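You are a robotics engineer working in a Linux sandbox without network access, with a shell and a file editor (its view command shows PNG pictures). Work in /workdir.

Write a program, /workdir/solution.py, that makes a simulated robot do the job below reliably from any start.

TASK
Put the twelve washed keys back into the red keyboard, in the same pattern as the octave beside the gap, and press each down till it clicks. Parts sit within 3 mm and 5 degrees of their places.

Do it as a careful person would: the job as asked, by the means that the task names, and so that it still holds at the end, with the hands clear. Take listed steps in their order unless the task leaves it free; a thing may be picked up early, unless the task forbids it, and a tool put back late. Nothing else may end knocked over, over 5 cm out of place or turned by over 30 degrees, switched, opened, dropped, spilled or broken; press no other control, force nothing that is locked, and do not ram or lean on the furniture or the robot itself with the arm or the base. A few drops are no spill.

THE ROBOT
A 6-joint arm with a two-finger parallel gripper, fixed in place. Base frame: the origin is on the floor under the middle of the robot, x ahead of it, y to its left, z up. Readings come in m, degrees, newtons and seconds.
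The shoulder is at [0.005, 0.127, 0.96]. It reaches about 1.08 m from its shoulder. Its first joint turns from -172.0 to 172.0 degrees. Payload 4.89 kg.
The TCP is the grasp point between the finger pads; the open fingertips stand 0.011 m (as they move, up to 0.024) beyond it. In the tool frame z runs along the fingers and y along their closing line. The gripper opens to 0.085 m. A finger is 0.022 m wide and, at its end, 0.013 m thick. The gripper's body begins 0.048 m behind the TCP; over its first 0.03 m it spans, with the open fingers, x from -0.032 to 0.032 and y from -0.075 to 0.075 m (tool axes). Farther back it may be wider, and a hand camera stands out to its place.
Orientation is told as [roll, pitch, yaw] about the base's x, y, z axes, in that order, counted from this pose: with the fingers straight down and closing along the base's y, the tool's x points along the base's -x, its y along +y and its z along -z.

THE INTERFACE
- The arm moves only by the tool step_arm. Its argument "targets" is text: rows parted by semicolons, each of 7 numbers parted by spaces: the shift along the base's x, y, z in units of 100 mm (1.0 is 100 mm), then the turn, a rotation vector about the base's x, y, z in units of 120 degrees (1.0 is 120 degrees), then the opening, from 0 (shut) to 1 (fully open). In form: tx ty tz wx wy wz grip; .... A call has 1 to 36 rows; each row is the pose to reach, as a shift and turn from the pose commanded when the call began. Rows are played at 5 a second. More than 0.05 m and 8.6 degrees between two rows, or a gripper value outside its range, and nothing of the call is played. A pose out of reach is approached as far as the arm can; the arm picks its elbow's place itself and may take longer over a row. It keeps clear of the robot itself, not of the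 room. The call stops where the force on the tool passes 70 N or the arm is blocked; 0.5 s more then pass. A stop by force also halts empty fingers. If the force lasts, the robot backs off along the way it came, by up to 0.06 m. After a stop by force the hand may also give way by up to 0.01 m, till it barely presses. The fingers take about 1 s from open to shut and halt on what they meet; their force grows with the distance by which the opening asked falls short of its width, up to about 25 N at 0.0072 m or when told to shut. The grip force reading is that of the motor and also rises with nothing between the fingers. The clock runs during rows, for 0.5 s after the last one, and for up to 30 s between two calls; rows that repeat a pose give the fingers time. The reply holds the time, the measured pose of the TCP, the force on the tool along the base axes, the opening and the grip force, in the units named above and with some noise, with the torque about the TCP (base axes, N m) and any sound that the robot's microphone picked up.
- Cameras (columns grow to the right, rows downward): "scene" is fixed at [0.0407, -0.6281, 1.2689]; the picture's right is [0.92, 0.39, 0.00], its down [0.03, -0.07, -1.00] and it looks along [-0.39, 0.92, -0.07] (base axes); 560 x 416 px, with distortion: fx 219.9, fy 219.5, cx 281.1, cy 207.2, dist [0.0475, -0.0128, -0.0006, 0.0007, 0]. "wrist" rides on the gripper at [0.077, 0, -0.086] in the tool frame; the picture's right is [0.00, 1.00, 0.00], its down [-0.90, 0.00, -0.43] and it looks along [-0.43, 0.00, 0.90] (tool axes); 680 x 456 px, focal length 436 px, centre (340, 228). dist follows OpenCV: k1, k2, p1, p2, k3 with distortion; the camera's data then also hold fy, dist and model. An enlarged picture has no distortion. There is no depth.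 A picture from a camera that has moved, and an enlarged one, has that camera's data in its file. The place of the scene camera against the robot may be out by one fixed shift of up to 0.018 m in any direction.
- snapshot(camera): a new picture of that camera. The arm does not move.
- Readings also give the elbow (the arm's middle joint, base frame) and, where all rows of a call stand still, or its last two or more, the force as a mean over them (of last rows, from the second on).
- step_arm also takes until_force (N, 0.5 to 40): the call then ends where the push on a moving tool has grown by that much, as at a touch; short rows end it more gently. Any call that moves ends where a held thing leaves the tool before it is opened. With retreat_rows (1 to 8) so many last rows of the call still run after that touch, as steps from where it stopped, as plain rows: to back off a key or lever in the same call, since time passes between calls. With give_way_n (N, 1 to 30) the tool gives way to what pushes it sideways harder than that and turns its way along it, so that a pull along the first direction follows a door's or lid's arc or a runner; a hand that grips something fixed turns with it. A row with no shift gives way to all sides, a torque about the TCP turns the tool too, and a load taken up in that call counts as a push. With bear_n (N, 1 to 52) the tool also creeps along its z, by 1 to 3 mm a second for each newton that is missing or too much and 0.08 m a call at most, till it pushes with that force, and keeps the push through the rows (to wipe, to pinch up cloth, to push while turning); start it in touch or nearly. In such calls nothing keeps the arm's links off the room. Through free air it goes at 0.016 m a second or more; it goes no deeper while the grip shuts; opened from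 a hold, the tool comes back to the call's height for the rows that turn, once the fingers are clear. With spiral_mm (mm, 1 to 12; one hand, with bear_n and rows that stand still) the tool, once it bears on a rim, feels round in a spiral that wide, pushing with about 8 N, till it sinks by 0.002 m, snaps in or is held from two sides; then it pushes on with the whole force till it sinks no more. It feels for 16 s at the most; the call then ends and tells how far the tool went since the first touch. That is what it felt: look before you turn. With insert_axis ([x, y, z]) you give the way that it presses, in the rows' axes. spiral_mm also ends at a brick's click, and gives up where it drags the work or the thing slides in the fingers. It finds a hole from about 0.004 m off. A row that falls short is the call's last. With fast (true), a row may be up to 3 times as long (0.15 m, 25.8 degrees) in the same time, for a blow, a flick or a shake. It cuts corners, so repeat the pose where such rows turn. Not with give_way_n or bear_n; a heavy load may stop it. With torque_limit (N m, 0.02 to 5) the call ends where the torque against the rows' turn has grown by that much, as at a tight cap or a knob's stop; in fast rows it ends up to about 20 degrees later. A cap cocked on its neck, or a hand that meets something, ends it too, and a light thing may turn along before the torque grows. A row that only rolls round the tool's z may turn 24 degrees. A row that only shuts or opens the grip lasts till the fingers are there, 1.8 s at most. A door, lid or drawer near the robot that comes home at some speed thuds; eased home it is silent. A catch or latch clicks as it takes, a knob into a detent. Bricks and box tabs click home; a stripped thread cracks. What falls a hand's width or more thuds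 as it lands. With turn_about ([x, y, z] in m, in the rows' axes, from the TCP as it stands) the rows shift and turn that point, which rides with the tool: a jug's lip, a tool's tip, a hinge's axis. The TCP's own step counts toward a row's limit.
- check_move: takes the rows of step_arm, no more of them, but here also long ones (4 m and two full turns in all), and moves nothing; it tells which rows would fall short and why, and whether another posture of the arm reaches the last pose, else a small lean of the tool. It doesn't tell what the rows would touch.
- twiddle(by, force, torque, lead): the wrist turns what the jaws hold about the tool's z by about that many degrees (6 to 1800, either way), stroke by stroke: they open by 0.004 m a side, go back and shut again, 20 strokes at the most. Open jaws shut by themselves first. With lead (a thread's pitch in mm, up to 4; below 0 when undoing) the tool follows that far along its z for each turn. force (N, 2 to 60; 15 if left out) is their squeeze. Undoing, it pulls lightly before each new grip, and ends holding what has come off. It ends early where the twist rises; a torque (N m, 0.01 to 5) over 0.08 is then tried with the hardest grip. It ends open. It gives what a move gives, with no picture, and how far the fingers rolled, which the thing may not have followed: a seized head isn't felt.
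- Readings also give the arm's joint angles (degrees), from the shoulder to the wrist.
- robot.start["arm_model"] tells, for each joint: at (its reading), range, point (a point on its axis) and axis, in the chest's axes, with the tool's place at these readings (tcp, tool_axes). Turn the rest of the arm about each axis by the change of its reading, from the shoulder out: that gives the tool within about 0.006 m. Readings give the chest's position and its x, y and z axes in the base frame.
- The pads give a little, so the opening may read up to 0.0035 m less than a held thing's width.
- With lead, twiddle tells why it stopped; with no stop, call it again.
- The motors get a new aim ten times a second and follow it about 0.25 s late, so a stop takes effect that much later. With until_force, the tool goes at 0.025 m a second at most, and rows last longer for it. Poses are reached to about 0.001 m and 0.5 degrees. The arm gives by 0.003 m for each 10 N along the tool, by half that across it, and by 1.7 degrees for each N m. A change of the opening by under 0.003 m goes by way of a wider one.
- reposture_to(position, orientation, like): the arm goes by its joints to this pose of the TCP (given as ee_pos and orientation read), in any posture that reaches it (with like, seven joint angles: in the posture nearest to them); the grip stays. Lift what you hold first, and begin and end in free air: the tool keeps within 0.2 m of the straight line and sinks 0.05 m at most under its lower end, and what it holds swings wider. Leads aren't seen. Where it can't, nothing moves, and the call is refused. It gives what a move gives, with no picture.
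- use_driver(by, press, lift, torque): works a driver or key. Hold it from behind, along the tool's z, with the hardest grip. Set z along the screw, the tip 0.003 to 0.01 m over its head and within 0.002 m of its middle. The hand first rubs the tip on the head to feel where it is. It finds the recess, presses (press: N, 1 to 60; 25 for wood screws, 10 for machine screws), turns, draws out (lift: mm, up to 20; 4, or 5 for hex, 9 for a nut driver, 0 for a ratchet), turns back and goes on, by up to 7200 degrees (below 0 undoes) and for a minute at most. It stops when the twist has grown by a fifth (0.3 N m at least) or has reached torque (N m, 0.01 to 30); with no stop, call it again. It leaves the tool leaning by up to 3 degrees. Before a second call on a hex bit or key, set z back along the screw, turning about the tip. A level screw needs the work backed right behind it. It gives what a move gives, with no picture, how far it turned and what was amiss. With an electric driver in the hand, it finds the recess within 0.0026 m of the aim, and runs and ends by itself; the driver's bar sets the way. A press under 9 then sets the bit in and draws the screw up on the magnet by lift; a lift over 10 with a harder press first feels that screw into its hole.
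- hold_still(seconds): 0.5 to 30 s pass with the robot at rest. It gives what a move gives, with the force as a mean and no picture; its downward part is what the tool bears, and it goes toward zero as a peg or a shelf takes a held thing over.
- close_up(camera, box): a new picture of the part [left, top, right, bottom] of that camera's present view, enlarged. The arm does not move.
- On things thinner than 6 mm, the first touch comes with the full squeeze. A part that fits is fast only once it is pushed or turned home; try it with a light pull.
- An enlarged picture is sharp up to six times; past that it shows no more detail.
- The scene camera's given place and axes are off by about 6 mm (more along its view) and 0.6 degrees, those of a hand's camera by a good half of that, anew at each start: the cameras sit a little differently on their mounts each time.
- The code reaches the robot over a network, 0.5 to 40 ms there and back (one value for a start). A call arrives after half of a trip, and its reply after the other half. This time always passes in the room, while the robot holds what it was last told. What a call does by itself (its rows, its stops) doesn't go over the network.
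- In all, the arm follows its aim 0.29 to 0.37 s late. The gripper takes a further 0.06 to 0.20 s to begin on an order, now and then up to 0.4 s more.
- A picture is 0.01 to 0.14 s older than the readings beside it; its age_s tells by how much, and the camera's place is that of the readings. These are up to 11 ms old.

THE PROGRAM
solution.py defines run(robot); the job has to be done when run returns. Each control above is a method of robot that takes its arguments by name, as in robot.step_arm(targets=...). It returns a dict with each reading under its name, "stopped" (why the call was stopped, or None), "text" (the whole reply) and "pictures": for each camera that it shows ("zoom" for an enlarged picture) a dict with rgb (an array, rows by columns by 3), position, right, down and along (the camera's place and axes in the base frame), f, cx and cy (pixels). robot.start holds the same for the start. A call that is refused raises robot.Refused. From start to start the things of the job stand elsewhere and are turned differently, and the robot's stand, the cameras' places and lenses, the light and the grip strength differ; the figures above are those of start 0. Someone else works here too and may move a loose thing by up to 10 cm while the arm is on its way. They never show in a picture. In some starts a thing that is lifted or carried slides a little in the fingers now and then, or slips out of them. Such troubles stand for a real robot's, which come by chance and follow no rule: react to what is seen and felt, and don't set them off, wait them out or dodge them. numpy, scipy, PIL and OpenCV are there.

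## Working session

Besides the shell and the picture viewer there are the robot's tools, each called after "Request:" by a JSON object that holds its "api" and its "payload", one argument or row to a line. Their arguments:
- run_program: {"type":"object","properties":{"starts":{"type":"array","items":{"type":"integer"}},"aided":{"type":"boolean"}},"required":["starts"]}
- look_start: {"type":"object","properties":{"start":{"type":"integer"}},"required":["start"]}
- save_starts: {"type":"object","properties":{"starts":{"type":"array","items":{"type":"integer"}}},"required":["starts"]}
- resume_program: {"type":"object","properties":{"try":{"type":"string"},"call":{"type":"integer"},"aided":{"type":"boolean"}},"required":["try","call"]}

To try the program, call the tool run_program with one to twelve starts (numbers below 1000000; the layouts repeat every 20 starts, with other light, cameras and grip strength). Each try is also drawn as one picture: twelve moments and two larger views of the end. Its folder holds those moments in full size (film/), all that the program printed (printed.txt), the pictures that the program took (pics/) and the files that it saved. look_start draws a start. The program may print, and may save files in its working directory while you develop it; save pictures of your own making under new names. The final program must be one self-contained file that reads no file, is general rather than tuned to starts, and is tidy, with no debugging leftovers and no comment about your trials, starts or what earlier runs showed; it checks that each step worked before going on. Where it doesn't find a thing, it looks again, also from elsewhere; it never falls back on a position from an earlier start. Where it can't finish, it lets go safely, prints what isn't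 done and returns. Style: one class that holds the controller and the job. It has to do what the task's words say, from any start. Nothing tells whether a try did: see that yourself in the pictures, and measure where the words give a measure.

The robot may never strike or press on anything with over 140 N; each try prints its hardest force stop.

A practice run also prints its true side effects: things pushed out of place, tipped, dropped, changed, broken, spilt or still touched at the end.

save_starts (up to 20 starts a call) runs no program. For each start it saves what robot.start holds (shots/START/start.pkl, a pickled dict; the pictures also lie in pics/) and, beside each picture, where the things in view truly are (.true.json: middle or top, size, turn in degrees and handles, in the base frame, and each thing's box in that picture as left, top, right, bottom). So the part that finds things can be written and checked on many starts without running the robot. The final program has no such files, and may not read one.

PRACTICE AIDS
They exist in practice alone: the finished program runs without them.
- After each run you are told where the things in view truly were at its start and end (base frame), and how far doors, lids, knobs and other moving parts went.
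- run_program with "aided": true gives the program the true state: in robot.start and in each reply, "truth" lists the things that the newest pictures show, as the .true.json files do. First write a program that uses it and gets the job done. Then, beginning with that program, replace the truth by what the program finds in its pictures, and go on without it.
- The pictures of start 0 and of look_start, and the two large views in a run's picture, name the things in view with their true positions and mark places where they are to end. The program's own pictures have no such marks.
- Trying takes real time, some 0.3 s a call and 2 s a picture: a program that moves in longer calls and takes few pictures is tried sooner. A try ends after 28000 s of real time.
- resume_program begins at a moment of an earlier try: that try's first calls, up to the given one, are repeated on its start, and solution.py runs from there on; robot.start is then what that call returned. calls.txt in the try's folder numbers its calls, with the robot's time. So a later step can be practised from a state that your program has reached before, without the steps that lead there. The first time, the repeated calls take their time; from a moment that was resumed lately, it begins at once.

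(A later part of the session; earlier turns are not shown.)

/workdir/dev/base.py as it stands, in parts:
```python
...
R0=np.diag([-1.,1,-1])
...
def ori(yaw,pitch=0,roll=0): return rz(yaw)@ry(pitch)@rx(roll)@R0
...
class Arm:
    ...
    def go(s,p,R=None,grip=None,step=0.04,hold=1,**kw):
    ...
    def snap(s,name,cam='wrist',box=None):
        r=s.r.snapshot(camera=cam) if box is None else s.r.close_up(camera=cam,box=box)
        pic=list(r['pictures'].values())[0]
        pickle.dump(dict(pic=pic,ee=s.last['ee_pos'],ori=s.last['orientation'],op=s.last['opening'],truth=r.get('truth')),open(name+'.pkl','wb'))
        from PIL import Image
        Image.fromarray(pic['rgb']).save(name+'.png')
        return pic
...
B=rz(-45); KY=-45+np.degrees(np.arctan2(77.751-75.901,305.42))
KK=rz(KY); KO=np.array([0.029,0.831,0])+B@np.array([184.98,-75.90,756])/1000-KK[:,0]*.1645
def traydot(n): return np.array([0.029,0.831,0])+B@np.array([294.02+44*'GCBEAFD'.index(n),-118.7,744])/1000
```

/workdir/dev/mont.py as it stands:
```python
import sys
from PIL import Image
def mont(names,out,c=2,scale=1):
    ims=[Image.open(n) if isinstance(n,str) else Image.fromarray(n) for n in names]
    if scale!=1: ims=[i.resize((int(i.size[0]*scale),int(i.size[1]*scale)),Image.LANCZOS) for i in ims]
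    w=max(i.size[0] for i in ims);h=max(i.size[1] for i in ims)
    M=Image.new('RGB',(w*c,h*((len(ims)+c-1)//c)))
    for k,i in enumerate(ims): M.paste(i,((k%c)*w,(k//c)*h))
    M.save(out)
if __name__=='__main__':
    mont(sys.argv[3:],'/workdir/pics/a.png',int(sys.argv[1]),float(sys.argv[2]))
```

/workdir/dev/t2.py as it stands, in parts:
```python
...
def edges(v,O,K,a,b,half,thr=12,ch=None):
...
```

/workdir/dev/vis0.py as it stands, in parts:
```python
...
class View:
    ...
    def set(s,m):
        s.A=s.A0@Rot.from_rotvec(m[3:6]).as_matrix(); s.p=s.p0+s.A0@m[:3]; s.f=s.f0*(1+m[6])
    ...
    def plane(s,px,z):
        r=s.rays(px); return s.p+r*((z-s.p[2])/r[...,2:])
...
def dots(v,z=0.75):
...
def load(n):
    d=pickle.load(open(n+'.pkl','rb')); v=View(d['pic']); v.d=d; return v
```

Request:
{"api": "run_program", "payload": {
  "starts": [7],
  "aided": true
}}

```text
start 7: the program ran to its end; ended at 137 s after 133 calls; force stops 0; side effects: none; picture: runs/007_start7/film.png
truly, at the start (base frame, m): practice keyboard middle [0.029, 0.831, 0.75], turned -45.0 degrees; red dot key middle [0.22, 0.542, 0.734], turned -45.0 degrees; orange dot key middle [0.375, 0.387, 0.734], turned -45.0 degrees; yellow dot key middle [0.282, 0.48, 0.734], turned -45.0 degrees; green dot key middle [0.344, 0.418, 0.734], turned -45.0 degrees; blue dot key middle [0.189, 0.573, 0.734], turned -45.0 degrees; purple dot key middle [0.313, 0.449, 0.734], turned -45.0 degrees; pink dot key middle [0.251, 0.511, 0.734], turned -45.0 degrees; black key middle [0.288, 0.641, 0.739], turned -45.0 degrees; black key middle [0.327, 0.602, 0.739], turned -45.0 degrees; black key middle [0.366, 0.564, 0.739], turned -45.0 degrees; black key middle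 [0.404, 0.525, 0.739], turned -45.0 degrees; black key middle [0.443, 0.486, 0.739], turned -45.0 degrees; drying tray middle [0.315, 0.513, 0.726], turned -45.0 degrees; keyboard leaflet middle [0.223, 0.947, 0.853], turned -44.0 degrees
truly, at the end (base frame, m): practice keyboard middle [0.029, 0.831, 0.75], turned -45.0 degrees; red dot key middle [0.22, 0.542, 0.734], turned -45.0 degrees; orange dot key middle [0.375, 0.387, 0.734], turned -45.0 degrees; yellow dot key middle [0.282, 0.48, 0.734], turned -45.0 degrees; green dot key middle [0.344, 0.418, 0.734], turned -45.0 degrees; blue dot key middle [0.189, 0.573, 0.734], turned -45.0 degrees; purple dot key middle [0.313, 0.449, 0.734], turned -45.0 degrees; pink dot key middle [0.251, 0.511, 0.734], turned -45.0 degrees; black key middle [0.288, 0.641, 0.739], turned -45.0 degrees; black key middle [0.327, 0.602, 0.739], turned -45.0 degrees; black key middle [0.366, 0.564, 0.739], turned -45.0 degrees; black key middle [0.404, 0.525, 0.739], turned -45.0 degrees; black key middle [0.443, 0.486, 0.739], turned -45.0 degrees; keyboard leaflet middle [0.223, 0.947, 0.853], turned -44.0 degrees; drying tray middle [0.315, 0.513, 0.726], turned -45.0 degrees
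rep [ 0.5  0.1 -0.5] 45.0 [0.1, 0.1, 45.2] 126.4 [84.2, 48.0, 0.0, 68.2, 116.2, 89.8, 39.0]
   then [ 0.4 -0.1 -4.2] [0.1, 0.1, 45.2]
rep [-0.3  0.1  0.2] 45.13 [0.1, 0.1, 45.2] 128.3 [84.3, 47.6, 0.0, 68.0, 115.6, 89.9, 39.1]
   then [-0.3  0.2 -3.9] [0.1, 0.1, 45.2]
rep [0.7 0.1 0.3] 45.26 [0.1, 0.1, 45.2] 130.3 [84.1, 47.2, 0.0, 68.6, 115.9, 89.9, 38.9]
   then [-0.3  0.1 -4.3] [0.1, 0.1, 45.2]
rep [ 0.1 -0.7 -0.2] 45.39 [0.1, 0.1, 45.2] 132.3 [84.1, 47.3, 0.0, 68.7, 116.1, 89.9, 38.9]
   then [-0.1 -0.3 -4.2] [0.1, 0.1, 45.2]
rep [ 0.3 -0.2  0.2] 45.52 [0.1, 0.1, 45.2] 134.2 [84.1, 47.3, 0.0, 68.7, 116.0, 89.9, 38.9]
   then [ 0.5 -0.1 -3.9] [0.1, 0.1, 45.2]
rep [ 0.5  0.2 -0.2] 45.65 [0.1, 0.1, 45.7] 136.2 [84.2, 47.3, 0.0, 68.8, 116.1, 89.9, 38.5]
   then [ 0.4  0.3 -4.2] [0.1, 0.1, 45.7]
```

```bash
cd /workdir/runs/007_start7; python3 -c "
import numpy as np
np.set_printoptions(precision=2,suppress=True,linewidth=170)
L=np.load('log.npy'); e=L[:,3:6]-L[:,:3]
print(e[:60].mean(0),e[:60].std(0),e[60:].mean(0),e[60:].std(0))
for k in range(3): print(np.sort(L[:,3+k]))
print(np.unique(L[:,6:],axis=0))
print(np.c_[L[:14,:6],e[:14]])
"
```

```text
[-0.32 -0.18  0.26] [0.38 0.32 0.38] [-0.32 -0.21  0.69] [0.39 0.29 0.35]
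[-3.56 -3.36 -3.26 -3.06 -3.06 -3.06 -2.86 -2.86 -2.86 -2.86 -2.56 -2.36 -2.36 -2.36 -2.26 -2.26 -2.16 -2.16 -2.16 -2.06 -1.86 -1.86 -1.76 -1.56 -1.36 -1.36 -1.16 -1.06
 -1.06 -1.06 -1.06 -0.86 -0.86 -0.76 -0.76 -0.76 -0.56 -0.56 -0.46 -0.46 -0.46 -0.36 -0.16 -0.16  0.04  0.04  0.04  0.04  0.44  0.44  0.44  0.54  0.54  0.54  0.64  0.74
  0.84  0.84  0.84  0.94  1.04  1.14  1.14  1.34  1.34  1.44  1.54  1.54  1.64  1.74  1.74  1.74  1.84  1.94  2.04  2.14  2.14  2.24  2.24  2.34  2.34  2.34  2.34  2.34
  2.44  2.44  2.54  2.84  2.84  3.04]
[-3.15 -2.85 -2.75 -2.65 -2.55 -2.45 -2.25 -2.15 -2.15 -2.05 -1.85 -1.85 -1.75 -1.75 -1.75 -1.75 -1.65 -1.55 -1.55 -1.55 -1.45 -1.25 -1.25 -1.25 -1.15 -1.05 -0.85 -0.85
 -0.75 -0.75 -0.65 -0.65 -0.65 -0.55 -0.55 -0.45 -0.25 -0.25 -0.25 -0.15 -0.15 -0.15 -0.15 -0.05  0.05  0.05  0.15  0.35  0.35  0.55  0.55  0.65  0.65  0.75  0.75  0.75
  0.85  0.85  0.85  0.85  1.05  1.25  1.45  1.45  1.55  1.55  1.65  1.65  1.65  1.85  1.95  1.95  2.05  2.05  2.05  2.15  2.25  2.25  2.25  2.25  2.35  2.55  2.55  2.55
  2.65  2.65  2.65  2.65  2.65  2.75]
[-3.  -2.9 -2.8 -2.7 -2.6 -2.5 -2.3 -2.3 -2.3 -2.2 -2.2 -2.2 -2.  -1.9 -1.9 -1.9 -1.9 -1.9 -1.7 -1.6 -1.5 -1.3 -1.2 -1.1 -1.1 -1.1 -1.  -1.  -1.  -0.8 -0.7 -0.5 -0.5
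 -0.3 -0.2 -0.2 -0.2 -0.2 -0.1  0.   0.2  0.3  0.4  0.5  0.6  0.6  0.7  0.8  0.8  0.8  0.9  1.   1.   1.1  1.1  1.1  1.1  1.2  1.3  1.4  1.6  1.6  1.8  1.8  2.1  2.1
  2.2  2.3  2.3  2.4  2.4  2.5  2.5  2.5  2.6  2.7  2.7  2.8  2.8  2.9  2.9  2.9  3.   3.1  3.1  3.2  3.2  3.4  3.4  4.1]
[[ 0.1  0.1 45.2]]
[[ 0.82 -1.38 -2.75  0.84 -1.65 -2.6   0.02 -0.27  0.15]
 [-2.9   1.88  2.48 -2.86  1.65  2.8   0.04 -0.23  0.32]
 [ 0.64  1.38  0.26  0.64  1.65  0.8  -0.    0.28  0.54]
 [ 2.61  1.9  -2.98  2.24  1.45 -3.   -0.37 -0.44 -0.02]
 [ 2.14 -2.8   1.38  2.14 -2.75  1.1  -0.    0.05 -0.28]
 [-1.95  2.18  0.25 -1.86  1.65  0.3   0.09 -0.53  0.05]
 [-1.2  -0.46 -2.83 -1.36 -0.55 -2.7  -0.16 -0.08  0.13]
 [-2.25  1.02  0.88 -2.36  0.85  0.4  -0.11 -0.17 -0.48]
 [ 0.69 -0.7   2.98  0.54 -0.85  3.2  -0.15 -0.15  0.22]
 [ 2.89  1.11  0.9   3.04  0.85  0.9   0.15 -0.26 -0.  ]
 [ 1.13 -0.67 -2.19  1.44 -0.85 -2.2   0.31 -0.18 -0.01]
 [ 1.33  0.15 -1.14  1.94  0.05 -1.    0.61 -0.1   0.14]
 [-0.08  2.34  2.6  -0.76  2.25  2.8  -0.68 -0.08  0.2 ]
 [-0.85  0.43 -1.07 -1.06  0.65 -0.2  -0.21  0.22  0.87]]
```

```bash
cd /workdir; cat dev/base.py > solution.py; cat >> solution.py <<'EOF'
def run(robot):
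    a=Arm(robot)
    def rep(tag):
        l=a.last; print(tag,l['t'],l['ee_pos'],l['orientation'],l.get('mean force',l['wrist_force']),l['ft_torque'],l['opening'],l['grasp_force'],(l['stopped'] or '')[:30],l.get('heard'))
    T=traydot('C'); R=ori(45)
    p=T+B@[0,-.045,0]; p[2]=.752
    a.go(p+[0,0,.05],R,grip=0)
    for op in (0,.013,.0227,.032):
        a.go(p,R,grip=op/.085,hold=3)
        a.go(p-[0,0,.015],R,step=.001,until_force=3); rep('table %g'%op)
    a.go(p+[0,0,.1],R,grip=.0227/.085)
    R=ori(KY+90)
    a.go(KO+[0,0,.1],R)
    for v in (.020,.018,.016,.014,.012):
        q=KO+KK@[0,v,0]+[0,0,.0233+.016]
        a.go(q,R); a.go(q,R)
        a.go(q-[0,0,.02],R,step=.001,until_force=3); rep('v %g'%v); print('   ',np.round((a.p-KO)@KK*1000,1))
    # finger thickness: lower next to black key A#
    for u in (.0,.002,.004):
        q=KO+KK@[u,.07,0]+[0,0,.0233+.016]
        a.go(q,R); a.go(q,R)
        a.go(q-[0,0,.02],R,step=.001,until_force=3); rep('u %g'%u); print('   ',np.round((a.p-KO)@KK*1000,1))
    a.go(a.p+[0,0,.08])
    b=np.array([0.288, 0.641, 0.755]); R=ori(45)
    a.go(b+[0,0,.08],R,grip=.03/.085)
    for depth in (.005,.008,.011,.015):
        a.go(b+[0,0,.0238-depth],R,grip=.03/.085);a.go(b+[0,0,.0238-depth],R)
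        a.go(a.p,grip=0,hold=4); rep('black %g'%depth); z=a.p.copy()
        a.go(a.p+[0,0,.02]); rep('  lift'); print([(t['centre'],t['yaw'],t['tilt'],t['foot_top_z']) for t in a.last['truth'] if t['name']=='black key'][0])
        if depth==.008: a.snap('b8')
        a.go(z); a.go(a.p,grip=.03/.085,hold=3)
    a.go(a.p+[0,0,.1])
    print(a.last.keys())
EOF
```

```text
(no output)
```

Request:
{"api": "run_program", "payload": {
  "starts": [7],
  "aided": true
}}

```text
start 7: the program ran to its end; ended at 115 s after 63 calls; force stops 0; side effects: none; picture: runs/008_start7/film.png
truly, at the start (base frame, m): practice keyboard middle [0.029, 0.831, 0.75], turned -45.0 degrees; red dot key middle [0.22, 0.542, 0.734], turned -45.0 degrees; orange dot key middle [0.375, 0.387, 0.734], turned -45.0 degrees; yellow dot key middle [0.282, 0.48, 0.734], turned -45.0 degrees; green dot key middle [0.344, 0.418, 0.734], turned -45.0 degrees; blue dot key middle [0.189, 0.573, 0.734], turned -45.0 degrees; purple dot key middle [0.313, 0.449, 0.734], turned -45.0 degrees; pink dot key middle [0.251, 0.511, 0.734], turned -45.0 degrees; black key middle [0.288, 0.641, 0.739], turned -45.0 degrees; black key middle [0.327, 0.602, 0.739], turned -45.0 degrees; black key middle [0.366, 0.564, 0.739], turned -45.0 degrees; black key middle [0.404, 0.525, 0.739], turned -45.0 degrees; black key middle [0.443, 0.486, 0.739], turned -45.0 degrees; drying tray middle [0.315, 0.513, 0.726], turned -45.0 degrees; keyboard leaflet middle [0.223, 0.947, 0.853], turned -44.0 degrees
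truly, at the end (base frame, m): practice keyboard middle [0.029, 0.831, 0.75], turned -45.0 degrees; red dot key middle [0.22, 0.542, 0.734], turned -45.0 degrees; orange dot key middle [0.375, 0.387, 0.734], turned -45.0 degrees; yellow dot key middle [0.282, 0.48, 0.734], turned -45.0 degrees; green dot key middle [0.344, 0.418, 0.734], turned -45.0 degrees; blue dot key middle [0.189, 0.573, 0.734], turned -45.0 degrees; purple dot key middle [0.313, 0.449, 0.734], turned -45.0 degrees; pink dot key middle [0.251, 0.511, 0.734], turned -45.0 degrees; black key middle [0.288, 0.642, 0.739], turned -45.0 degrees; black key middle [0.327, 0.602, 0.739], turned -45.0 degrees; black key middle [0.366, 0.564, 0.739], turned -45.0 degrees; black key middle [0.404, 0.525, 0.739], turned -45.0 degrees; black key middle [0.443, 0.486, 0.739], turned -45.0 degrees; drying tray middle [0.315, 0.513, 0.726], turned -45.0 degrees; keyboard leaflet middle [0.223, 0.947, 0.853], turned -44.0 degrees
 19: the force o None
    [ 0.8 19.1 24.4]
v 0.018 36.4 [0.002, 0.775, 0.7802] [-0.2, -0.2, 45.5] [-0.6, 0.2, 1.5] [0.01, 0.02, 0.0] 0.0233 0.3 stopped in row 19: the force o None
    [ 0.1 18.2 24.2]
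v 0.016 43.1 [0.0005, 0.7733, 0.7802] [0.0, 0.3, 45.5] [-0.2, 0.2, 0.4] [-0.01, -0.03, -0.01] 0.0228 0.1 stopped in row 20: the force o None
    [ 0.3 15.9 24.2]
v 0.014 49.6 [0.0, 0.7728, 0.7802] [-0.3, 0.0, 45.6] [0.0, 0.9, -0.9] [-0.03, 0.0, -0.01] 0.0228 0.0 stopped in row 19: the force o None
    [ 0.3 15.2 24.2]
v 0.012 56.0 [-0.0021, 0.77, 0.7802] [0.0, -0.4, 45.6] [0.1, 0.3, 1.5] [-0.01, 0.01, 0.0] 0.0228 0.1 stopped in row 19: the force o None
    [ 0.7 11.8 24.2]
u 0 62.6 [0.0384, 0.8122, 0.7802] [0.1, 0.3, 45.5] [0.0, -0.4, 0.9] [-0.03, -0.01, 0.0] 0.0228 0.2 stopped in row 19: the force o None
    [-0.1 70.3 24.2]
u 0.002 69.2 [0.0396, 0.8108, 0.7802] [0.0, -0.2, 45.4] [0.6, 0.6, 0.0] [0.0, 0.01, 0.01] 0.0228 0.0 stopped in row 19: the force o None
    [ 1.7 70.1 24.2]
u 0.004 75.7 [0.0408, 0.8085, 0.7803] [0.1, 0.3, 45.4] [0.0, 0.0, 0.7] [0.0, -0.02, -0.01] 0.0228 0.1 stopped in row 19: the force o None
    [ 4.2 69.3 24.3]
black 0.005 84.1 [0.2881, 0.6414, 0.7738] [-0.1, 0.0, 45.4] [0.08, -0.13, 0.0] [0.0, -0.01, 0.0] 0.0111 28.0  None
  lift 85.2 [0.2882, 0.6412, 0.7946] [-0.1, 0.0, 45.4] [-0.7, -0.6, -0.1] [0.01, -0.01, -0.02] 0.0111 27.4  None
([0.288, 0.641, 0.76], -45.0, 0, [0.745, 0.776])
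black 0.008 92.5 [0.2884, 0.6417, 0.7708] [0.3, 0.2, 45.3] [-0.15, -0.1, 0.05] [0.01, 0.02, -0.01] 0.0121 27.4  None
  lift 93.6 [0.2885, 0.6418, 0.7913] [0.3, 0.2, 45.3] [-0.4, 0.2, 0.3] [0.01, 0.0, -0.02] 0.0121 27.9  None
([0.287, 0.641, 0.76], -45.0, 0, [0.744, 0.776])
black 0.011 101.3 [0.2884, 0.6404, 0.7674] [0.2, 0.1, 45.2] [0.06, 0.2, -0.04] [0.01, 0.01, -0.01] 0.0127 27.7  None
  lift 102.4 [0.2871, 0.6402, 0.7876] [0.2, 0.1, 45.2] [-0.8, -0.3, -0.5] [0.01, -0.02, -0.01] 0.0127 27.5  None
([0.287, 0.64, 0.76], -45.0, 0, [0.744, 0.775])
black 0.015 109.8 [0.2885, 0.6415, 0.7639] [-0.1, -0.2, 45.3] [-0.05, 0.13, 0.01] [0.01, 0.03, -0.02] 0.0129 27.6  None
  lift 110.9 [0.2883, 0.6408, 0.7841] [-0.1, -0.1, 45.3] [0.2, 0.0, -0.1] [-0.02, 0.02, -0.02] 0.0129 27.5  None
([0.288, 0.64, 0.76], -45.0, 0, [0.744, 0.775])
dict_keys(['stopped', 'text', 't', 'ee_pos', 'orientation', 'wrist_force', 'ft_torque', 'opening', 'grasp_force', 'joint angles', 'elbow', "joints allow a turn about the tool's z of", 'chest position', 'chest axes', 'truth', 'pictures'])
```

```bash
cd /workdir/runs/008_start7; head -12 printed.txt
```

```text
table 0 6.5 [0.1515, 0.4768, 0.744] [0.3, 0.1, 45.0] [0.5, -0.3, 0.6] [0.01, 0.0, -0.02] 0.0001 21.9 stopped in row 11: the force o None
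table 0.013 10.6 [0.1519, 0.4766, 0.7445] [-0.1, -0.1, 45.0] [0.6, 0.6, 0.2] [-0.01, 0.04, 0.01] 0.013 0.0 stopped in row 10: the force o None
table 0.0227 14.7 [0.1526, 0.476, 0.7441] [0.3, 0.2, 45.1] [0.5, -0.4, 0.2] [-0.03, -0.03, 0.0] 0.0228 0.1 stopped in row 10: the force o None
table 0.032 19.1 [0.1526, 0.476, 0.7435] [-0.1, 0.0, 45.0] [0.4, 0.3, 0.0] [-0.01, 0.01, -0.02] 0.0321 0.0 stopped in row 12: the force o None
v 0.02 30.0 [0.0031, 0.7752, 0.7804] [-0.2, -0.3, 45.5] [-0.5, 0.1, 0.8] [-0.03, 0.01, 0.0] 0.0229 0.2 stopped in row 19: the force o None
    [ 0.8 19.1 24.4]
v 0.018 36.4 [0.002, 0.775, 0.7802] [-0.2, -0.2, 45.5] [-0.6, 0.2, 1.5] [0.01, 0.02, 0.0] 0.0233 0.3 stopped in row 19: the force o None
    [ 0.1 18.2 24.2]
v 0.016 43.1 [0.0005, 0.7733, 0.7802] [0.0, 0.3, 45.5] [-0.2, 0.2, 0.4] [-0.01, -0.03, -0.01] 0.0228 0.1 stopped in row 20: the force o None
    [ 0.3 15.9 24.2]
v 0.014 49.6 [0.0, 0.7728, 0.7802] [-0.3, 0.0, 45.6] [0.0, 0.9, -0.9] [-0.03, 0.0, -0.01] 0.0228 0.0 stopped in row 19: the force o None
    [ 0.3 15.2 24.2]
```

```bash
cd /workdir; cat >> dev/base.py <<'EOF'
TAIL=dict(C=(-11.1,2.1),D=(-6.7,6.7),E=(-2.1,11.1),F=(-11.1,.9),G=(-7.6,4.4),A=(-4.4,7.6),B=(-.9,11.1))
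def aim(a,p,R,K,tol=(.0003,.0005),n=8):
    rng=np.random.default_rng(0)
    a.go(p,R)
    for i in range(n):
        e=(a.p-p)@K
        if abs(e[0])<=tol[0] and abs(e[1])<=tol[1]: break
        a.go(p+[0,0,rng.uniform(-.001,.001)],R)
    return i
EOF
cat dev/base.py > solution.py; cat >> solution.py <<'EOF'
def run(robot):
    a=Arm(robot)
    def rep(tag,name=None,q=None):
        l=a.last; s=''
        if name:
            ts=[t for t in l['truth'] if t['name']==name]; t=min(ts,key=lambda t:np.linalg.norm(t['centre']-a.p)); s=(t['centre'],t['yaw'],t['tilt'],t['foot_top_z'])
        print(tag,np.round((a.p-q)@KK*1000,1) if q is not None else '',l['orientation'],l.get('mean force',l['wrist_force']),l['opening'],(l['stopped'] or '')[:17],l.get('heard',''),s)
    R=ori(KY+90)
    a.go(KO+[0,0,.1],R,grip=.0228/.085)
    for u in (-.002,-.004,-.006):
        q=KO+KK@[u,.07,0]+[0,0,.0242+.016]
        a.go(q,R); a.go(q,R)
        a.go(q-[0,0,.02],R,step=.001,until_force=3); rep('u %g'%u,q=KO+[0,0,.0242])
    a.go(a.p+[0,0,.06])
    names=dict(zip('CDEFGAB',['red','orange','yellow','green','blue','purple','pink']))
    jobs=[]
    for i,n in enumerate('CDEFGAB'):
        c=np.mean(TAIL[n])/1000
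        jobs.append((n,names[n]+' dot key',traydot(n)+B@[c,.045,0],KO+KK@[.0235*i+c,.045,0],.007))
    for i,u in enumerate((9.4,37.6,78.9,105.75,132.6)):
        jobs.append((f'b{i}','black key',traydot('G')+B@[.022+.055*i,.05+.118,.011],KO+KK@[u/1000,.0748,.011],.012))
    for n,name,g,q,depth in jobs:
        g=g+[0,0,.0242-depth]; q=q+[0,0,.0242-depth]
        R=ori(45)
        a.go(g+[0,0,.06],R,grip=.022/.085)
        aim(a,g+[0,0,.02],R,B); a.snap(n+'pre')
        a.go(g,R,step=.005,until_force=5)
        a.go(a.p,grip=0,hold=3); rep(n+' shut',q=g); off=(a.p-g)@B; off[0]=0
        a.go(g+[0,0,.06],R); R=ori(KY+90); q=q+KK@off
        a.go(q+[0,0,.048],R)
        k=aim(a,q+[0,0,.034],R,KK); a.snap(n+'over'); rep('  over %d'%k,name,q)
        a.go(q+[0,0,.008],R,step=.002,until_force=4); rep('  down',name,q)
        a.go(a.p,grip=(a.last['opening']+.004)/.085,hold=3); rep('  open',name,q)
        a.go(q+[0,0,.03],R); a.go(a.p,grip=0,hold=0); a.snap(n+'up')
        a.go(q+[0,0,depth-.004],R,step=.002,until_force=8); rep('  press',name,q+[0,0,depth])
        a.go(q+[0,0,.06],R)
    a.go(a.p+[0,0,.1]); a.snap('end')
EOF
```

```text
(no output)
```

Request:
{"api": "run_program", "payload": {
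  "starts": [7],
  "aided": true
}}

```text
start 7: the program ran to its end; ended at 379 s after 265 calls; force stops 0; side effects: keys black4 is still touched; picture: runs/009_start7/film.png
truly, at the start (base frame, m): practice keyboard middle [0.029, 0.831, 0.75], turned -45.0 degrees; red dot key middle [0.22, 0.542, 0.734], turned -45.0 degrees; orange dot key middle [0.375, 0.387, 0.734], turned -45.0 degrees; yellow dot key middle [0.282, 0.48, 0.734], turned -45.0 degrees; green dot key middle [0.344, 0.418, 0.734], turned -45.0 degrees; blue dot key middle [0.189, 0.573, 0.734], turned -45.0 degrees; purple dot key middle [0.313, 0.449, 0.734], turned -45.0 degrees; pink dot key middle [0.251, 0.511, 0.734], turned -45.0 degrees; black key middle [0.288, 0.641, 0.739], turned -45.0 degrees; black key middle [0.327, 0.602, 0.739], turned -45.0 degrees; black key middle [0.366, 0.564, 0.739], turned -45.0 degrees; black key middle [0.404, 0.525, 0.739], turned -45.0 degrees; black key middle [0.443, 0.486, 0.739], turned -45.0 degrees; drying tray middle [0.315, 0.513, 0.726], turned -45.0 degrees; keyboard leaflet middle [0.223, 0.947, 0.853], turned -44.0 degrees
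truly, at the end (base frame, m): practice keyboard middle [0.029, 0.831, 0.75], turned -45.0 degrees; red dot key middle [0.025, 0.797, 0.746], turned -45.0 degrees; orange dot key middle [0.398, 0.406, 0.734], turned -46.0 degrees; yellow dot key middle [0.058, 0.764, 0.746], turned -45.0 degrees; green dot key middle [0.075, 0.747, 0.746], turned -45.0 degrees; blue dot key middle [0.097, 0.726, 0.752], turned -44.0 degrees; purple dot key middle [0.115, 0.707, 0.754], turned -45.0 degrees; pink dot key middle [0.128, 0.694, 0.763], turned -45.0 degrees; black key middle [0.048, 0.808, 0.754], turned -45.0 degrees; black key middle [0.069, 0.788, 0.752], turned -45.0 degrees; black key middle [0.103, 0.754, 0.758], turned -44.0 degrees; black key middle [0.12, 0.737, 0.767], turned -45.0 degrees; black key middle [0.135, 0.721, 0.909], turned -44.0 degrees; keyboard leaflet middle [0.223, 0.947, 0.853], turned -44.0 degrees; drying tray middle [0.315, 0.513, 0.726], turned -45.0 degrees
48, 0.808, 0.762], -44.0, 1, [0.746, 0.777])
  press [-0.4 -0.1  3.1] [-0.1, -0.1, 45.5] [-0.6, -0.5, -1.0] 0.0 stopped in row 11  ([0.048, 0.808, 0.754], -45.0, 3, [0.738, 0.77])
b1 shut [ 0.5 -0.4  0.1] [0.4, 0.2, 44.6] [0.2, -0.06, -0.03] 0.0131   
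  over 7 [-0.3  0.2 34.3] [-0.1, -0.4, 45.0] [0.4, -1.0, -1.0] 0.0131   ([0.068, 0.789, 0.786], -45.0, 1, [0.77, 0.802])
  down [ 0.5 -0.   9.5] [0.1, 0.3, 45.5] [0.3, -0.3, -0.8] 0.0131 stopped in row 15  ([0.069, 0.788, 0.761], -44.0, 0, [0.745, 0.776])
  open [ 0.5 -0.   9.7] [0.1, 0.3, 45.5] [0.41, -0.1, -0.13] 0.0169   ([0.069, 0.788, 0.761], -44.0, 0, [0.745, 0.777])
  press [-0.6 -0.2  3. ] [0.1, 0.2, 45.5] [0.0, -0.2, -0.6] 0.0003 stopped in row 12 snap ([0.069, 0.788, 0.752], -45.0, 1, [0.737, 0.768])
b2 shut [-0.2 -0.1  0.1] [-0.2, -0.2, 45.0] [-0.1, 0.25, 0.17] 0.0127   
  over 0 [ 0.1 -0.3 33.7] [-0.2, -0.2, 45.5] [0.6, 1.1, 0.3] 0.0127   ([0.098, 0.759, 0.785], -44.0, 0, [0.77, 0.801])
  down [-0.6  0.7 19.3] [-0.2, -0.2, 45.5] [1.3, -0.5, -0.3] 0.0127 stopped in row 10  ([0.098, 0.761, 0.771], -44.0, 0, [0.755, 0.786])
  open [-0.6  0.7 19.4] [-0.2, -0.2, 45.5] [-0.17, -0.17, 0.02] 0.0169   ([0.099, 0.758, 0.761], -45.0, 4, [0.745, 0.777])
  press [-0.4 -0.1 -1. ] [0.2, 0.0, 45.5] [-1.1, 1.2, 6.0] 0.0   ([0.105, 0.752, 0.759], -45.0, 38, [0.742, 0.775])
b3 shut [ 0.2 -0.2  0.6] [0.1, 0.2, 44.6] [0.02, 0.06, 0.35] 0.0127   
  over 2 [-0.3  0.1 33.9] [-0.6, 0.0, 45.0] [0.9, -0.2, 2.8] 0.0127   ([0.117, 0.741, 0.785], -45.0, 1, [0.77, 0.801])
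  down [ 0.2  0.1 33.4] [-0.5, 0.1, 45.0] [-0.6, -0.4, 0.9] 0.0127 stopped in row 3:  ([0.117, 0.741, 0.785], -45.0, 1, [0.769, 0.801])
  open [-1.1  0.6 33.4] [-0.5, 0.1, 45.0] [-0.03, -0.15, 0.28] 0.017   ([0.118, 0.74, 0.785], -45.0, 3, [0.769, 0.801])
  press [ 1.1  0.1 16.7] [0.2, -0.1, 45.5] [0.6, -0.5, -0.6] 0.0126 stopped in row 4:  ([0.118, 0.74, 0.783], -44.0, 2, [0.767, 0.799])
b4 shut [ 0.5  0.3 -0.7] [-0.1, -0.1, 45.1] [0.14, -0.13, 0.26] 0.0129   
  over 6 [-0.2  0.5 34.6] [0.2, 0.1, 45.5] [0.0, 0.3, -0.3] 0.0129   ([0.136, 0.722, 0.786], -44.0, 0, [0.77, 0.802])
  down [-0.2  0.  27.2] [0.2, 0.1, 45.5] [0.4, 0.6, 1.5] 0.0129 stopped in row 7:  ([0.136, 0.722, 0.779], -44.0, 0, [0.763, 0.794])
  open [-0.2  0.  27.2] [-0.3, -0.1, 45.5] [0.21, -0.05, 0.03] 0.0169   ([0.137, 0.721, 0.779], -45.0, 6, [0.762, 0.795])
  press [ 0.3  0.7 17.8] [0.2, 0.1, 45.2] [-0.9, 0.0, 1.0] 0.0124 stopped in row 4:  ([0.136, 0.722, 0.778], -45.0, 2, [0.763, 0.794])
```

```bash
cd /workdir/runs/009_start7; head -48 printed.txt
```

```text
u -0.002 [-2.9 70.1  9.3] [0.0, -0.1, 45.3] [0.0, -0.6, -0.3] 0.0233 stopped in row 9:  
u -0.004 [-4.1 70.1 10.4] [0.2, 0.3, 45.4] [0.5, 0.5, 0.5] 0.0233 stopped in row 10  
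u -0.006 [-6.8 69.4 11.1] [-0.2, 0.0, 45.4] [-0.3, -0.2, 0.1] 0.0233 stopped in row 8:  
C shut [-0.1 -0.5 -0.1] [-0.1, 0.0, 45.4] [0.24, -0.07, 0.25] 0.0131   
  over 1 [ 0.2  0.  33.3] [0.2, 0.1, 45.4] [0.2, -0.2, 0.0] 0.0131   ([0.024, 0.797, 0.779], -45.0, 0, [0.769, 0.79])
  down [ 0.3  0.2 10. ] [0.1, 0.0, 45.3] [0.5, -1.5, 0.0] 0.0131 stopped in row 14  ([0.024, 0.797, 0.756], -45.0, 0, [0.746, 0.766])
  open [ 0.5  0.  10. ] [0.1, 0.1, 45.3] [0.57, -1.05, 0.2] 0.0175   ([0.025, 0.796, 0.747], -45.0, 1, [0.736, 0.759])
  press [-0.5  0.4  0.1] [-0.3, -0.1, 45.3] [0.8, -1.2, 0.2] 0.0 stopped in row 15 snap ([0.025, 0.797, 0.746], -45.0, 0, [0.736, 0.756])
D shut [ 0.2 -0.3  6.6] [-0.1, 0.0, 44.7] [-0.04, 0.02, 0.38] 0.0   
  over 7 [ 0.1  0.6 34.4] [0.2, 0.0, 45.7] [0.1, 0.3, -0.5] 0.0   ([0.398, 0.406, 0.734], -46.0, 0, [0.724, 0.744])
  down [-0.4 -0.5  8.5] [0.0, 0.3, 45.3] [0.2, 0.3, -0.4] 0.0   ([0.398, 0.406, 0.734], -46.0, 0, [0.724, 0.744])
  open [-0.4 -0.5  8.5] [0.1, 0.3, 45.3] [-0.04, -0.12, 0.04] 0.0041   ([0.398, 0.406, 0.734], -46.0, 0, [0.724, 0.744])
  press [ 0.6  0.5 -3.5] [-0.3, -0.1, 45.3] [-0.7, -0.6, 0.6] 0.0   ([0.398, 0.406, 0.734], -46.0, 0, [0.724, 0.744])
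E shut [ 0.1  0.4 -0.9] [0.2, 0.1, 45.3] [-0.14, 0.04, 0.26] 0.0133   
  over 1 [-0.1  0.5 34.4] [-0.2, 0.3, 45.3] [-0.1, 0.6, -0.2] 0.0133   ([0.058, 0.765, 0.78], -45.0, 0, [0.77, 0.791])
  down [ 0.4  0.8 10.1] [0.0, 0.1, 45.4] [0.1, -0.3, -0.8] 0.0133 stopped in row 15  ([0.058, 0.765, 0.756], -45.0, 0, [0.746, 0.766])
  open [ 0.4  0.8 10.1] [0.0, 0.1, 45.4] [-0.01, 0.21, -0.16] 0.0173   ([0.058, 0.763, 0.747], -45.0, 1, [0.736, 0.759])
  press [-0.2 -0.2  1.1] [0.0, 0.1, 45.4] [1.4, 0.3, 0.5] 0.0 stopped in row 15 snap ([0.058, 0.764, 0.746], -45.0, 0, [0.736, 0.756])
F shut [-0.1  0.3  0.1] [0.1, 0.2, 45.3] [-0.08, 0.01, -0.08] 0.0121   
  over 4 [ 0.2  0.2 32.6] [0.1, 0.1, 45.6] [0.0, -0.1, 0.3] 0.0121   ([0.075, 0.748, 0.779], -44.0, 0, [0.768, 0.789])
  down [-0.  -0.1 10.4] [-0.1, 0.1, 45.4] [1.3, -0.2, 0.2] 0.0121 stopped in row 14  ([0.074, 0.748, 0.756], -45.0, 0, [0.746, 0.766])
  open [-0.  -0.1 10.5] [-0.1, 0.1, 45.4] [-0.03, -0.08, -0.03] 0.0163   ([0.075, 0.747, 0.747], -45.0, 1, [0.736, 0.759])
  press [-0.2 -0.1 -0.2] [-0.1, 0.1, 45.4] [0.2, -0.6, -0.2] 0.0 stopped in row 15 snap ([0.075, 0.747, 0.746], -45.0, 0, [0.736, 0.756])
G shut [-0.   0.8  0.2] [0.1, 0.0, 45.0] [-0.09, -0.01, 0.0] 0.0124   
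  over 0 [-0.2  0.1 34.8] [-0.1, -0.1, 45.5] [0.4, -0.6, 1.1] 0.0124   ([0.091, 0.732, 0.781], -44.0, 0, [0.771, 0.791])
  down [-1.  -0.1 20. ] [0.2, 0.1, 45.0] [0.9, -0.3, 0.3] 0.0124 stopped in row 10  ([0.09, 0.732, 0.766], -45.0, 0, [0.756, 0.776])
  open [-1.1 -0.2 20. ] [0.2, 0.1, 45.0] [-0.07, 0.22, -0.05] 0.0164   ([0.097, 0.726, 0.751], -44.0, 41, [0.736, 0.767])
  press [-0.1  0.6  5.3] [-0.1, -0.1, 45.5] [-0.6, 0.7, 0.6] 0.0001 stopped in row 13  ([0.097, 0.726, 0.751], -44.0, 41, [0.736, 0.767])
A shut [-0.7  0.2  0.6] [-0.1, 0.3, 45.0] [0.1, 0.04, 0.32] 0.0119   
  over 0 [ 0.3  0.3 33.3] [0.1, 0.0, 45.5] [-0.7, -0.8, -0.1] 0.0119   ([0.108, 0.715, 0.779], -45.0, 1, [0.769, 0.79])
  down [ 1.3  1.  24.4] [0.1, 0.0, 45.5] [0.3, -0.2, 0.0] 0.0119 stopped in row 7:  ([0.109, 0.715, 0.771], -44.0, 1, [0.76, 0.781])
  open [ 1.3  1.  24.5] [0.1, 0.0, 45.5] [0.17, -0.13, 0.11] 0.0164   ([0.11, 0.713, 0.766], -45.0, 10, [0.745, 0.786])
  press [-0.1  0.7  2.4] [-0.3, -0.1, 45.4] [0.4, 0.7, 1.4] 0.0002 stopped in row 14  ([0.115, 0.706, 0.755], -44.0, 50, [0.74, 0.77])
B shut [0.7 0.9 0.6] [0.0, 0.0, 45.0] [0.09, 0.03, -0.03] 0.0122   
  over 5 [ 0.1  0.3 33.3] [-0.1, -0.1, 45.5] [0.0, -0.4, 0.8] 0.0122   ([0.125, 0.698, 0.779], -44.0, 0, [0.769, 0.79])
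  down [-0.1  0.3 32.8] [-0.1, -0.2, 45.5] [0.6, 0.1, -0.5] 0.0123 stopped in row 3:  ([0.124, 0.699, 0.779], -44.0, 0, [0.769, 0.789])
  open [-0.1  0.4 32.9] [-0.1, -0.2, 45.0] [-0.04, 0.02, -0.01] 0.0164   ([0.128, 0.693, 0.764], -45.0, 46, [0.749, 0.78])
  press [-0.1  0.4 12.3] [0.3, 0.1, 45.6] [-0.9, 0.7, 0.7] 0.0001 stopped in row 9:  ([0.128, 0.693, 0.764], -45.0, 61, [0.75, 0.779])
b0 shut [ 0.4 -0.3  0.2] [0.2, 0.1, 45.1] [0.03, 0.07, -0.01] 0.0128   
  over 0 [-0.1  0.3 34.9] [-0.1, -0.1, 45.5] [0.0, 0.1, 0.2] 0.0128   ([0.048, 0.809, 0.786], -44.0, 0, [0.771, 0.802])
  down [ 0.3 -0.2 10.1] [-0.1, -0.1, 45.5] [0.2, -0.4, -0.3] 0.0128 stopped in row 15  ([0.048, 0.808, 0.762], -44.0, 0, [0.746, 0.777])
  open [ 0.3 -0.2 10.1] [-0.1, -0.1, 45.5] [-0.03, -0.2, 0.03] 0.0167   ([0.048, 0.808, 0.762], -44.0, 1, [0.746, 0.777])
  press [-0.4 -0.1  3.1] [-0.1, -0.1, 45.5] [-0.6, -0.5, -1.0] 0.0 stopped in row 11  ([0.048, 0.808, 0.754], -45.0, 3, [0.738, 0.77])
b1 shut [ 0.5 -0.4  0.1] [0.4, 0.2, 44.6] [0.2, -0.06, -0.03] 0.0131   
  over 7 [-0.3  0.2 34.3] [-0.1, -0.4, 45.0] [0.4, -1.0, -1.0] 0.0131   ([0.068, 0.789, 0.786], -45.0, 1, [0.77, 0.802])
  down [ 0.5 -0.   9.5] [0.1, 0.3, 45.5] [0.3, -0.3, -0.8] 0.0131 stopped in row 15  ([0.069, 0.788, 0.761], -44.0, 0, [0.745, 0.776])
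  open [ 0.5 -0.   9.7] [0.1, 0.3, 45.5] [0.41, -0.1, -0.13] 0.0169   ([0.069, 0.788, 0.761], -44.0, 0, [0.745, 0.777])
  press [-0.6 -0.2  3. ] [0.1, 0.2, 45.5] [0.0, -0.2, -0.6] 0.0003 stopped in row 12 snap ([0.069, 0.788, 0.752], -45.0, 1, [0.737, 0.768])
```

```bash
cd /workdir; cat > dev/t3.py <<'EOF'
import sys; sys.path.insert(0,'/workdir/dev')
from vis0 import *
from base import *
np.set_printoptions(precision=2,suppress=True,linewidth=170)
m=np.load('/workdir/dev/m004.npy')
for n in ['k0','k2','k3','k5','k6','t4']:
    v=load('/workdir/runs/004_start7/'+n); R=Rot.from_euler('xyz',v.d['ori'],degrees=True).as_matrix()@R0
    print(n,(v.p0-v.d['ee'])@R*1000,Rot.from_matrix(R.T@v.A0).as_euler('xyz',degrees=True))
for n in ['Cpre','Cover','Eover','Fover','Gover','Cup','Fup']:
    v=load('/workdir/runs/009_start7/'+n); v.set(m); R=Rot.from_euler('xyz',v.d['ori'],degrees=True).as_matrix()@R0
    print(n,(v.p0-v.d['ee'])@R*1000)
    for d in dots(v,.756):
        P=v.p+(d['C']-v.p)*.0085/d['r']
        if 'pre' in n: print('   ',(v.plane(d['px'],.744)-traydot('C'))@B*1000,(P-traydot('C'))@B*1000)
        else: print('   ',(d['C']-KO)@KK*1000,(P-KO)@KK*1000,'tool',(P-v.d['ee'])@R*1000)
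EOF
python3 dev/t3.py; cd runs/009_start7;  python3 /workdir/dev/mont.py 3 0.75 Dpre.png Cover.png Gover.png Fup.png b1over.png end.png
```

```text
k0 [ 75.89   0.85 -86.12] [-25.43   0.01  89.97]
k2 [ 76.08  -0.7  -86.04] [-25.5    0.08  89.96]
k3 [ 77.14   1.02 -85.76] [-25.4   -0.02  89.94]
k5 [ 76.21  -0.51 -85.56] [-25.53   0.06  89.98]
k6 [ 77.45   0.42 -86.4 ] [-25.37   0.02  89.99]
t4 [ 76.36  -0.56 -85.6 ] [-25.52   0.02  90.  ]
Cpre [ 76.3    0.92 -85.9 ]
    [-44.15   0.39   0.  ] [-43.51  -0.17   2.11]
    [-0.19  0.42  0.  ] [-0.32 -0.14  2.11]
    [43.69  0.51  0.  ] [42.47 -0.27  2.93]
Cover [ 76.23   0.69 -85.87]
    [ 0.84 10.68  0.  ] [-0.93 -0.5  35.15] tool [44.94 -3.39 15.32]
    [-70.52   0.25   0.  ] [-69.33  -0.35   2.5 ] tool [44.67 64.9  48.21]
    [-94.11   0.26   0.  ] [-92.42  -0.37   2.61] tool [44.68 87.99 48.17]
    [-46.95   0.29   0.  ] [-45.96  -0.5    3.28] tool [44.85 41.54 47.34]
    [-23.15   0.66   0.  ] [-22.53  -0.53   4.86] tool [44.9  18.11 45.68]
Eover [ 76.32   0.73 -86.  ]
    [44.6  11.39  0.  ] [45.73  0.19 36.2 ] tool [45.63  5.63 14.72]
    [-47.17   0.33   0.  ] [-44.83  -0.43   3.33] tool [46.16 96.31 47.28]
    [0.01 0.26 0.  ] [ 1.08 -0.42  2.97] tool [46.11 50.41 47.8 ]
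    [-23.63   0.29   0.  ] [-21.82  -0.49   3.41] tool [46.2  73.3  47.27]
Fover [ 76.52   0.67 -86.17]
    [-0.29  0.13  0.  ] [ 0.79 -0.41  2.29] tool [45.57 64.96 47.81]
    [71.87 10.63  0.  ] [69.87 -0.26 34.85] tool [45.78 -4.06 15.12]
    [47.13  0.47  0.  ] [47.59 -0.4   3.68] tool [45.77 18.17 46.33]
    [-23.95   0.27   0.  ] [-21.46  -0.64   3.82] tool [45.7  87.22 46.31]
Gover [ 76.49   0.8  -86.04]
    [94.04 11.51  0.  ] [92.98 -0.13 37.13] tool [46.09 -0.61 14.99]
    [70.67  0.72  0.  ] [71.51 -0.68  5.92] tool [46.63 20.93 46.16]
    [46.84  0.25  0.  ] [47.52 -0.25  2.16] tool [46.15 44.92 49.88]
    [-0.25  0.2   0.  ] [ 1.27 -0.33  2.3 ] tool [46.11 91.17 49.66]
    [164.47   0.26   0.  ] [163.01  -0.36   2.69] tool [ 46.57 -70.58  49.55]
Cup [ 76.16   0.76 -85.87]
    [-70.81   0.45   0.  ] [-69.55  -0.18   2.58] tool [45.05 65.14 44.31]
    [-0.2   0.07  0.  ] [-0.35 -0.69  3.13] tool [45.5  -4.07 43.64]
    [-94.46   0.51   0.  ] [-92.44  -0.23   3.03] tool [45.12 88.03 43.91]
    [-47.27   0.45   0.  ] [-46.42  -0.23   2.75] tool [45.08 42.   44.11]
    [-23.72   0.51   0.  ] [-23.26  -0.35   3.51] tool [45.18 18.85 43.3 ]
Fup [ 76.59   0.45 -85.97]
    [70.42  0.16  0.  ] [70.26 -0.55  2.95] tool [46.15 -4.93 43.94]
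    [47.01  0.23  0.  ] [47.19 -0.13  1.48] tool [45.71 18.14 45.36]
    [0.06 0.2  0.  ] [ 1.1  -0.33  2.19] tool [45.86 64.23 44.58]
    [-23.53   0.37   0.  ] [-21.4   -0.41   3.24] tool [45.93 86.74 43.49]
```

View /workdir/pics/a.png

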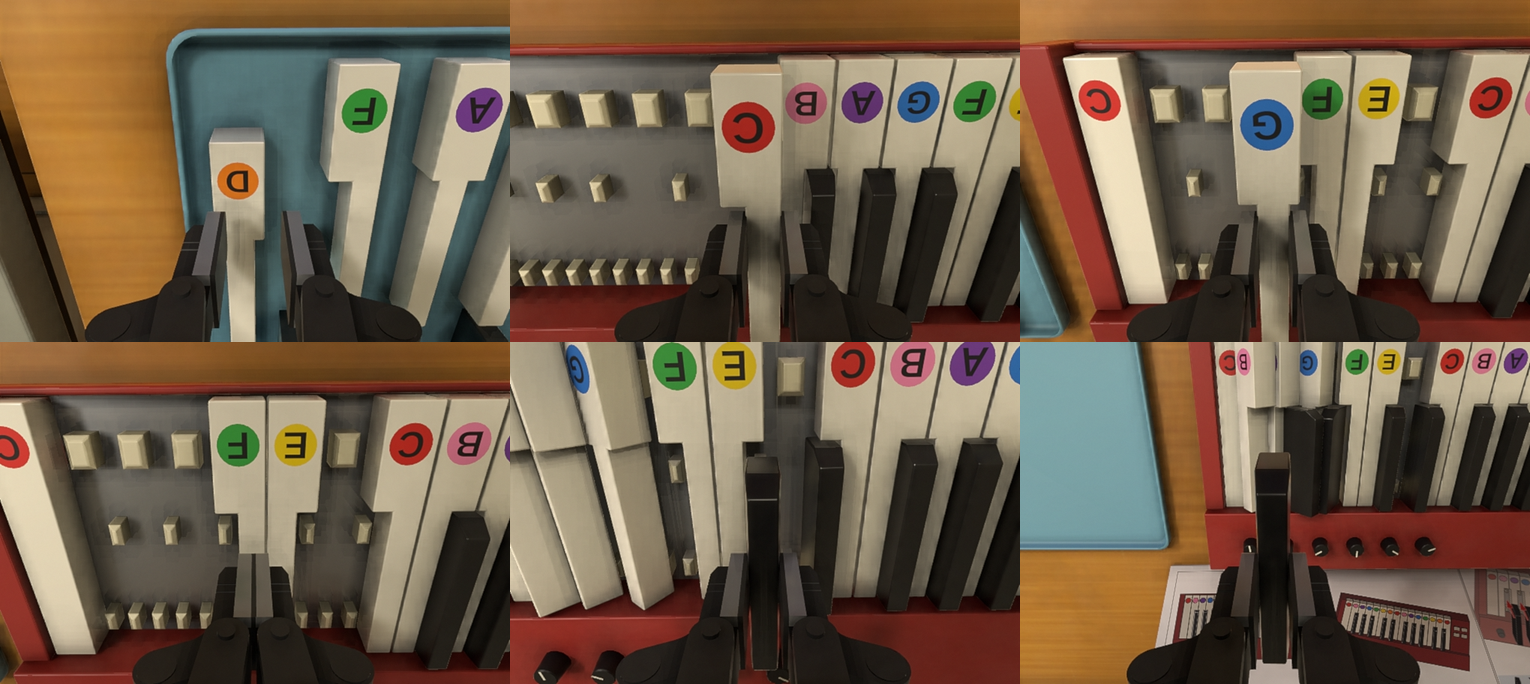

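```bash
cd /workdir; cat > dev/t4.py <<'EOF'
import sys; sys.path.insert(0,'/workdir/dev')
from t2 import *
Ot=np.array([0.029,0.831,0])+B@np.array([294.02+22+220,-118.7+168,743.85-20])/1000   # black key 4 centre, floor
v=L('b2z'); print('cam',(v.p-Ot)@B*1000)
print('x@top',edges(v,Ot,B,(-12,0,31),(12,0,31),(0,10,0),4)); print('x@20',edges(v,Ot,B,(-12,0,20),(12,0,20),(0,10,0),4))
print('y@top',edges(v,Ot,B,(0,-50,31),(0,50,31),(2,0,0),4)); print('y@20',edges(v,Ot,B,(0,-50,20),(0,-30,20),(2,0,0),4))
v=L('b1z'); print('cam',(v.p-Ot)@B*1000)
print('z@front',edges(v,Ot,B,(0,-42.5,-5),(0,-42.5,40),(2,0,0),2)); print('x@front',edges(v,Ot,B,(-10,-42.5,10),(10,-42.5,10),(0,0,5),4))
print('y@top',edges(v,Ot,B,(0,-45,31),(0,50,31),(2,0,0),4))
v=L('b0z'); print('cam',(v.p-Ot)@B*1000)
print('z@side',edges(v,Ot,B,(6.3,0,-5),(6.3,0,45),(0,10,0),2)); print('y@10',edges(v,Ot,B,(6.3,-50,10),(6.3,50,10),(0,0,4),4))
for z in (16,18,20,22,24,26): print(z,edges(v,Ot,B,(6.3,-47,z),(6.3,-33,z),(0,0,.2),4))
v=L('k4')
print('black in kb',edges(v,O,K,(-31.9,25,11),(-31.9,45,11),(2,0,0),4),edges(v,O,K,(-31.9,25,0),(-31.9,45,0),(2,0,0),4))
for n in ('k1','k7','k5z','k7z'):
    v=L(n); print(n,(v.p-O)@K*1000,'wall',edges(v,O,K,(70,118.6,-25),(70,118.6,25),(10,0,0),5))
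v=L('k0'); print('cam',(v.p-O)@K*1000); print('u',edges(v,O,K,(-260,100,3),(-165,100,3),(0,5,0),6),edges(v,O,K,(170,60,3),(220,60,3),(0,5,0),6))
v=L('k7'); print('lip',edges(v,O,K,(70,-23,-40),(70,-23,10),(10,0,0),4))
EOF
python3 dev/t4.py
```

```text
cam [ -2.81  -9.48 263.85]
x@top [(-10.5, -5), (-6.6, 30), (-5.6, -59), (-4.7, 10), (5.0, 79), (5.9, -6), (9.8, 6)]
x@20 [(-10.9, -4), (-6.7, 30), (-5.7, -58), (-4.8, 11), (5.3, 78), (6.3, -6), (10.4, 6)]
y@top [(-45.4, -4), (-41.4, -74), (-37.1, -12), (-36.4, 15), (-35.7, -9), (42.1, 42), (42.8, -10), (44.7, 29)]
y@20 [(-47.1, -4), (-42.9, -73), (-38.3, -12), (-37.6, 16), (-36.9, -9)]
cam [  -0.55 -205.07  157.7 ]
z@front [(-3.8, -3), (0.3, -63), (2.1, 4), (21.1, -2), (21.8, 3), (22.5, -3), (34.2, 19), (35.1, -22), (36.0, 5)]
x@front [(-9.1, -7), (-6.6, 10), (-5.9, -38), (6.2, 62), (9.1, 9)]
y@top [(-38.2, 20), (-37.2, -21), (-36.0, 4), (41.1, 83)]
cam [204.09  -2.59 159.1 ]
z@side [(0.2, -53), (2.7, 4), (31.1, 17), (31.8, -12), (37.2, 15), (37.8, -31)]
y@10 [(-42.5, -105), (42.2, 29), (48.7, 25)]
16 [(-42.5, -96)]
18 [(-42.4, -86)]
20 [(-45.5, -29), (-44.8, -30), (-44.0, 41), (-42.4, -70)]
22 [(-45.3, -46), (-44.7, 18), (-44.1, -74), (-42.9, 31), (-42.2, -29)]
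24 [(-45.3, -41), (-44.6, 27), (-43.5, -83), (-42.3, 94), (-41.4, -97)]
26 [(-45.3, -36), (-44.6, 42), (-42.9, -85), (-41.7, 71), (-40.2, -83)]
black in kb [(28.7, -5), (30.6, -47), (32.5, -35), (37.8, -7), (39.0, -8)] [(27.8, -6), (29.9, -59), (30.7, 20), (31.8, -80), (37.8, 15), (38.7, -14)]
k1 [  76.8  -125.87  239.28] wall [(-21.1, -31), (10.4, 13), (12.5, -5)]
k7 [  76.46 -182.43  155.15] wall [(-23.5, 33), (-20.5, -15), (-15.3, -30), (10.6, 18), (22.1, -12)]
k5z [308.66  44.46 186.69] wall [(-20.9, -4), (10.7, -7)]
k7z [  76.46 -182.43  155.25] wall [(-23.3, 46), (-20.4, -17), (-15.4, -44), (10.5, 25)]
cam [ 77.25  16.84 322.55]
u [(-172.7, 76), (-165.8, -79)] [(170.6, -6), (174.6, -107), (177.8, 33), (193.1, 12), (217.4, -12)]
lip [(-33.3, -11), (-31.1, -3), (-22.5, 5), (-21.4, -4), (-12.3, 21), (-10.6, -12), (-8.8, 0), (-0.9, -4), (-0.0, 10), (8.1, 28)]
```

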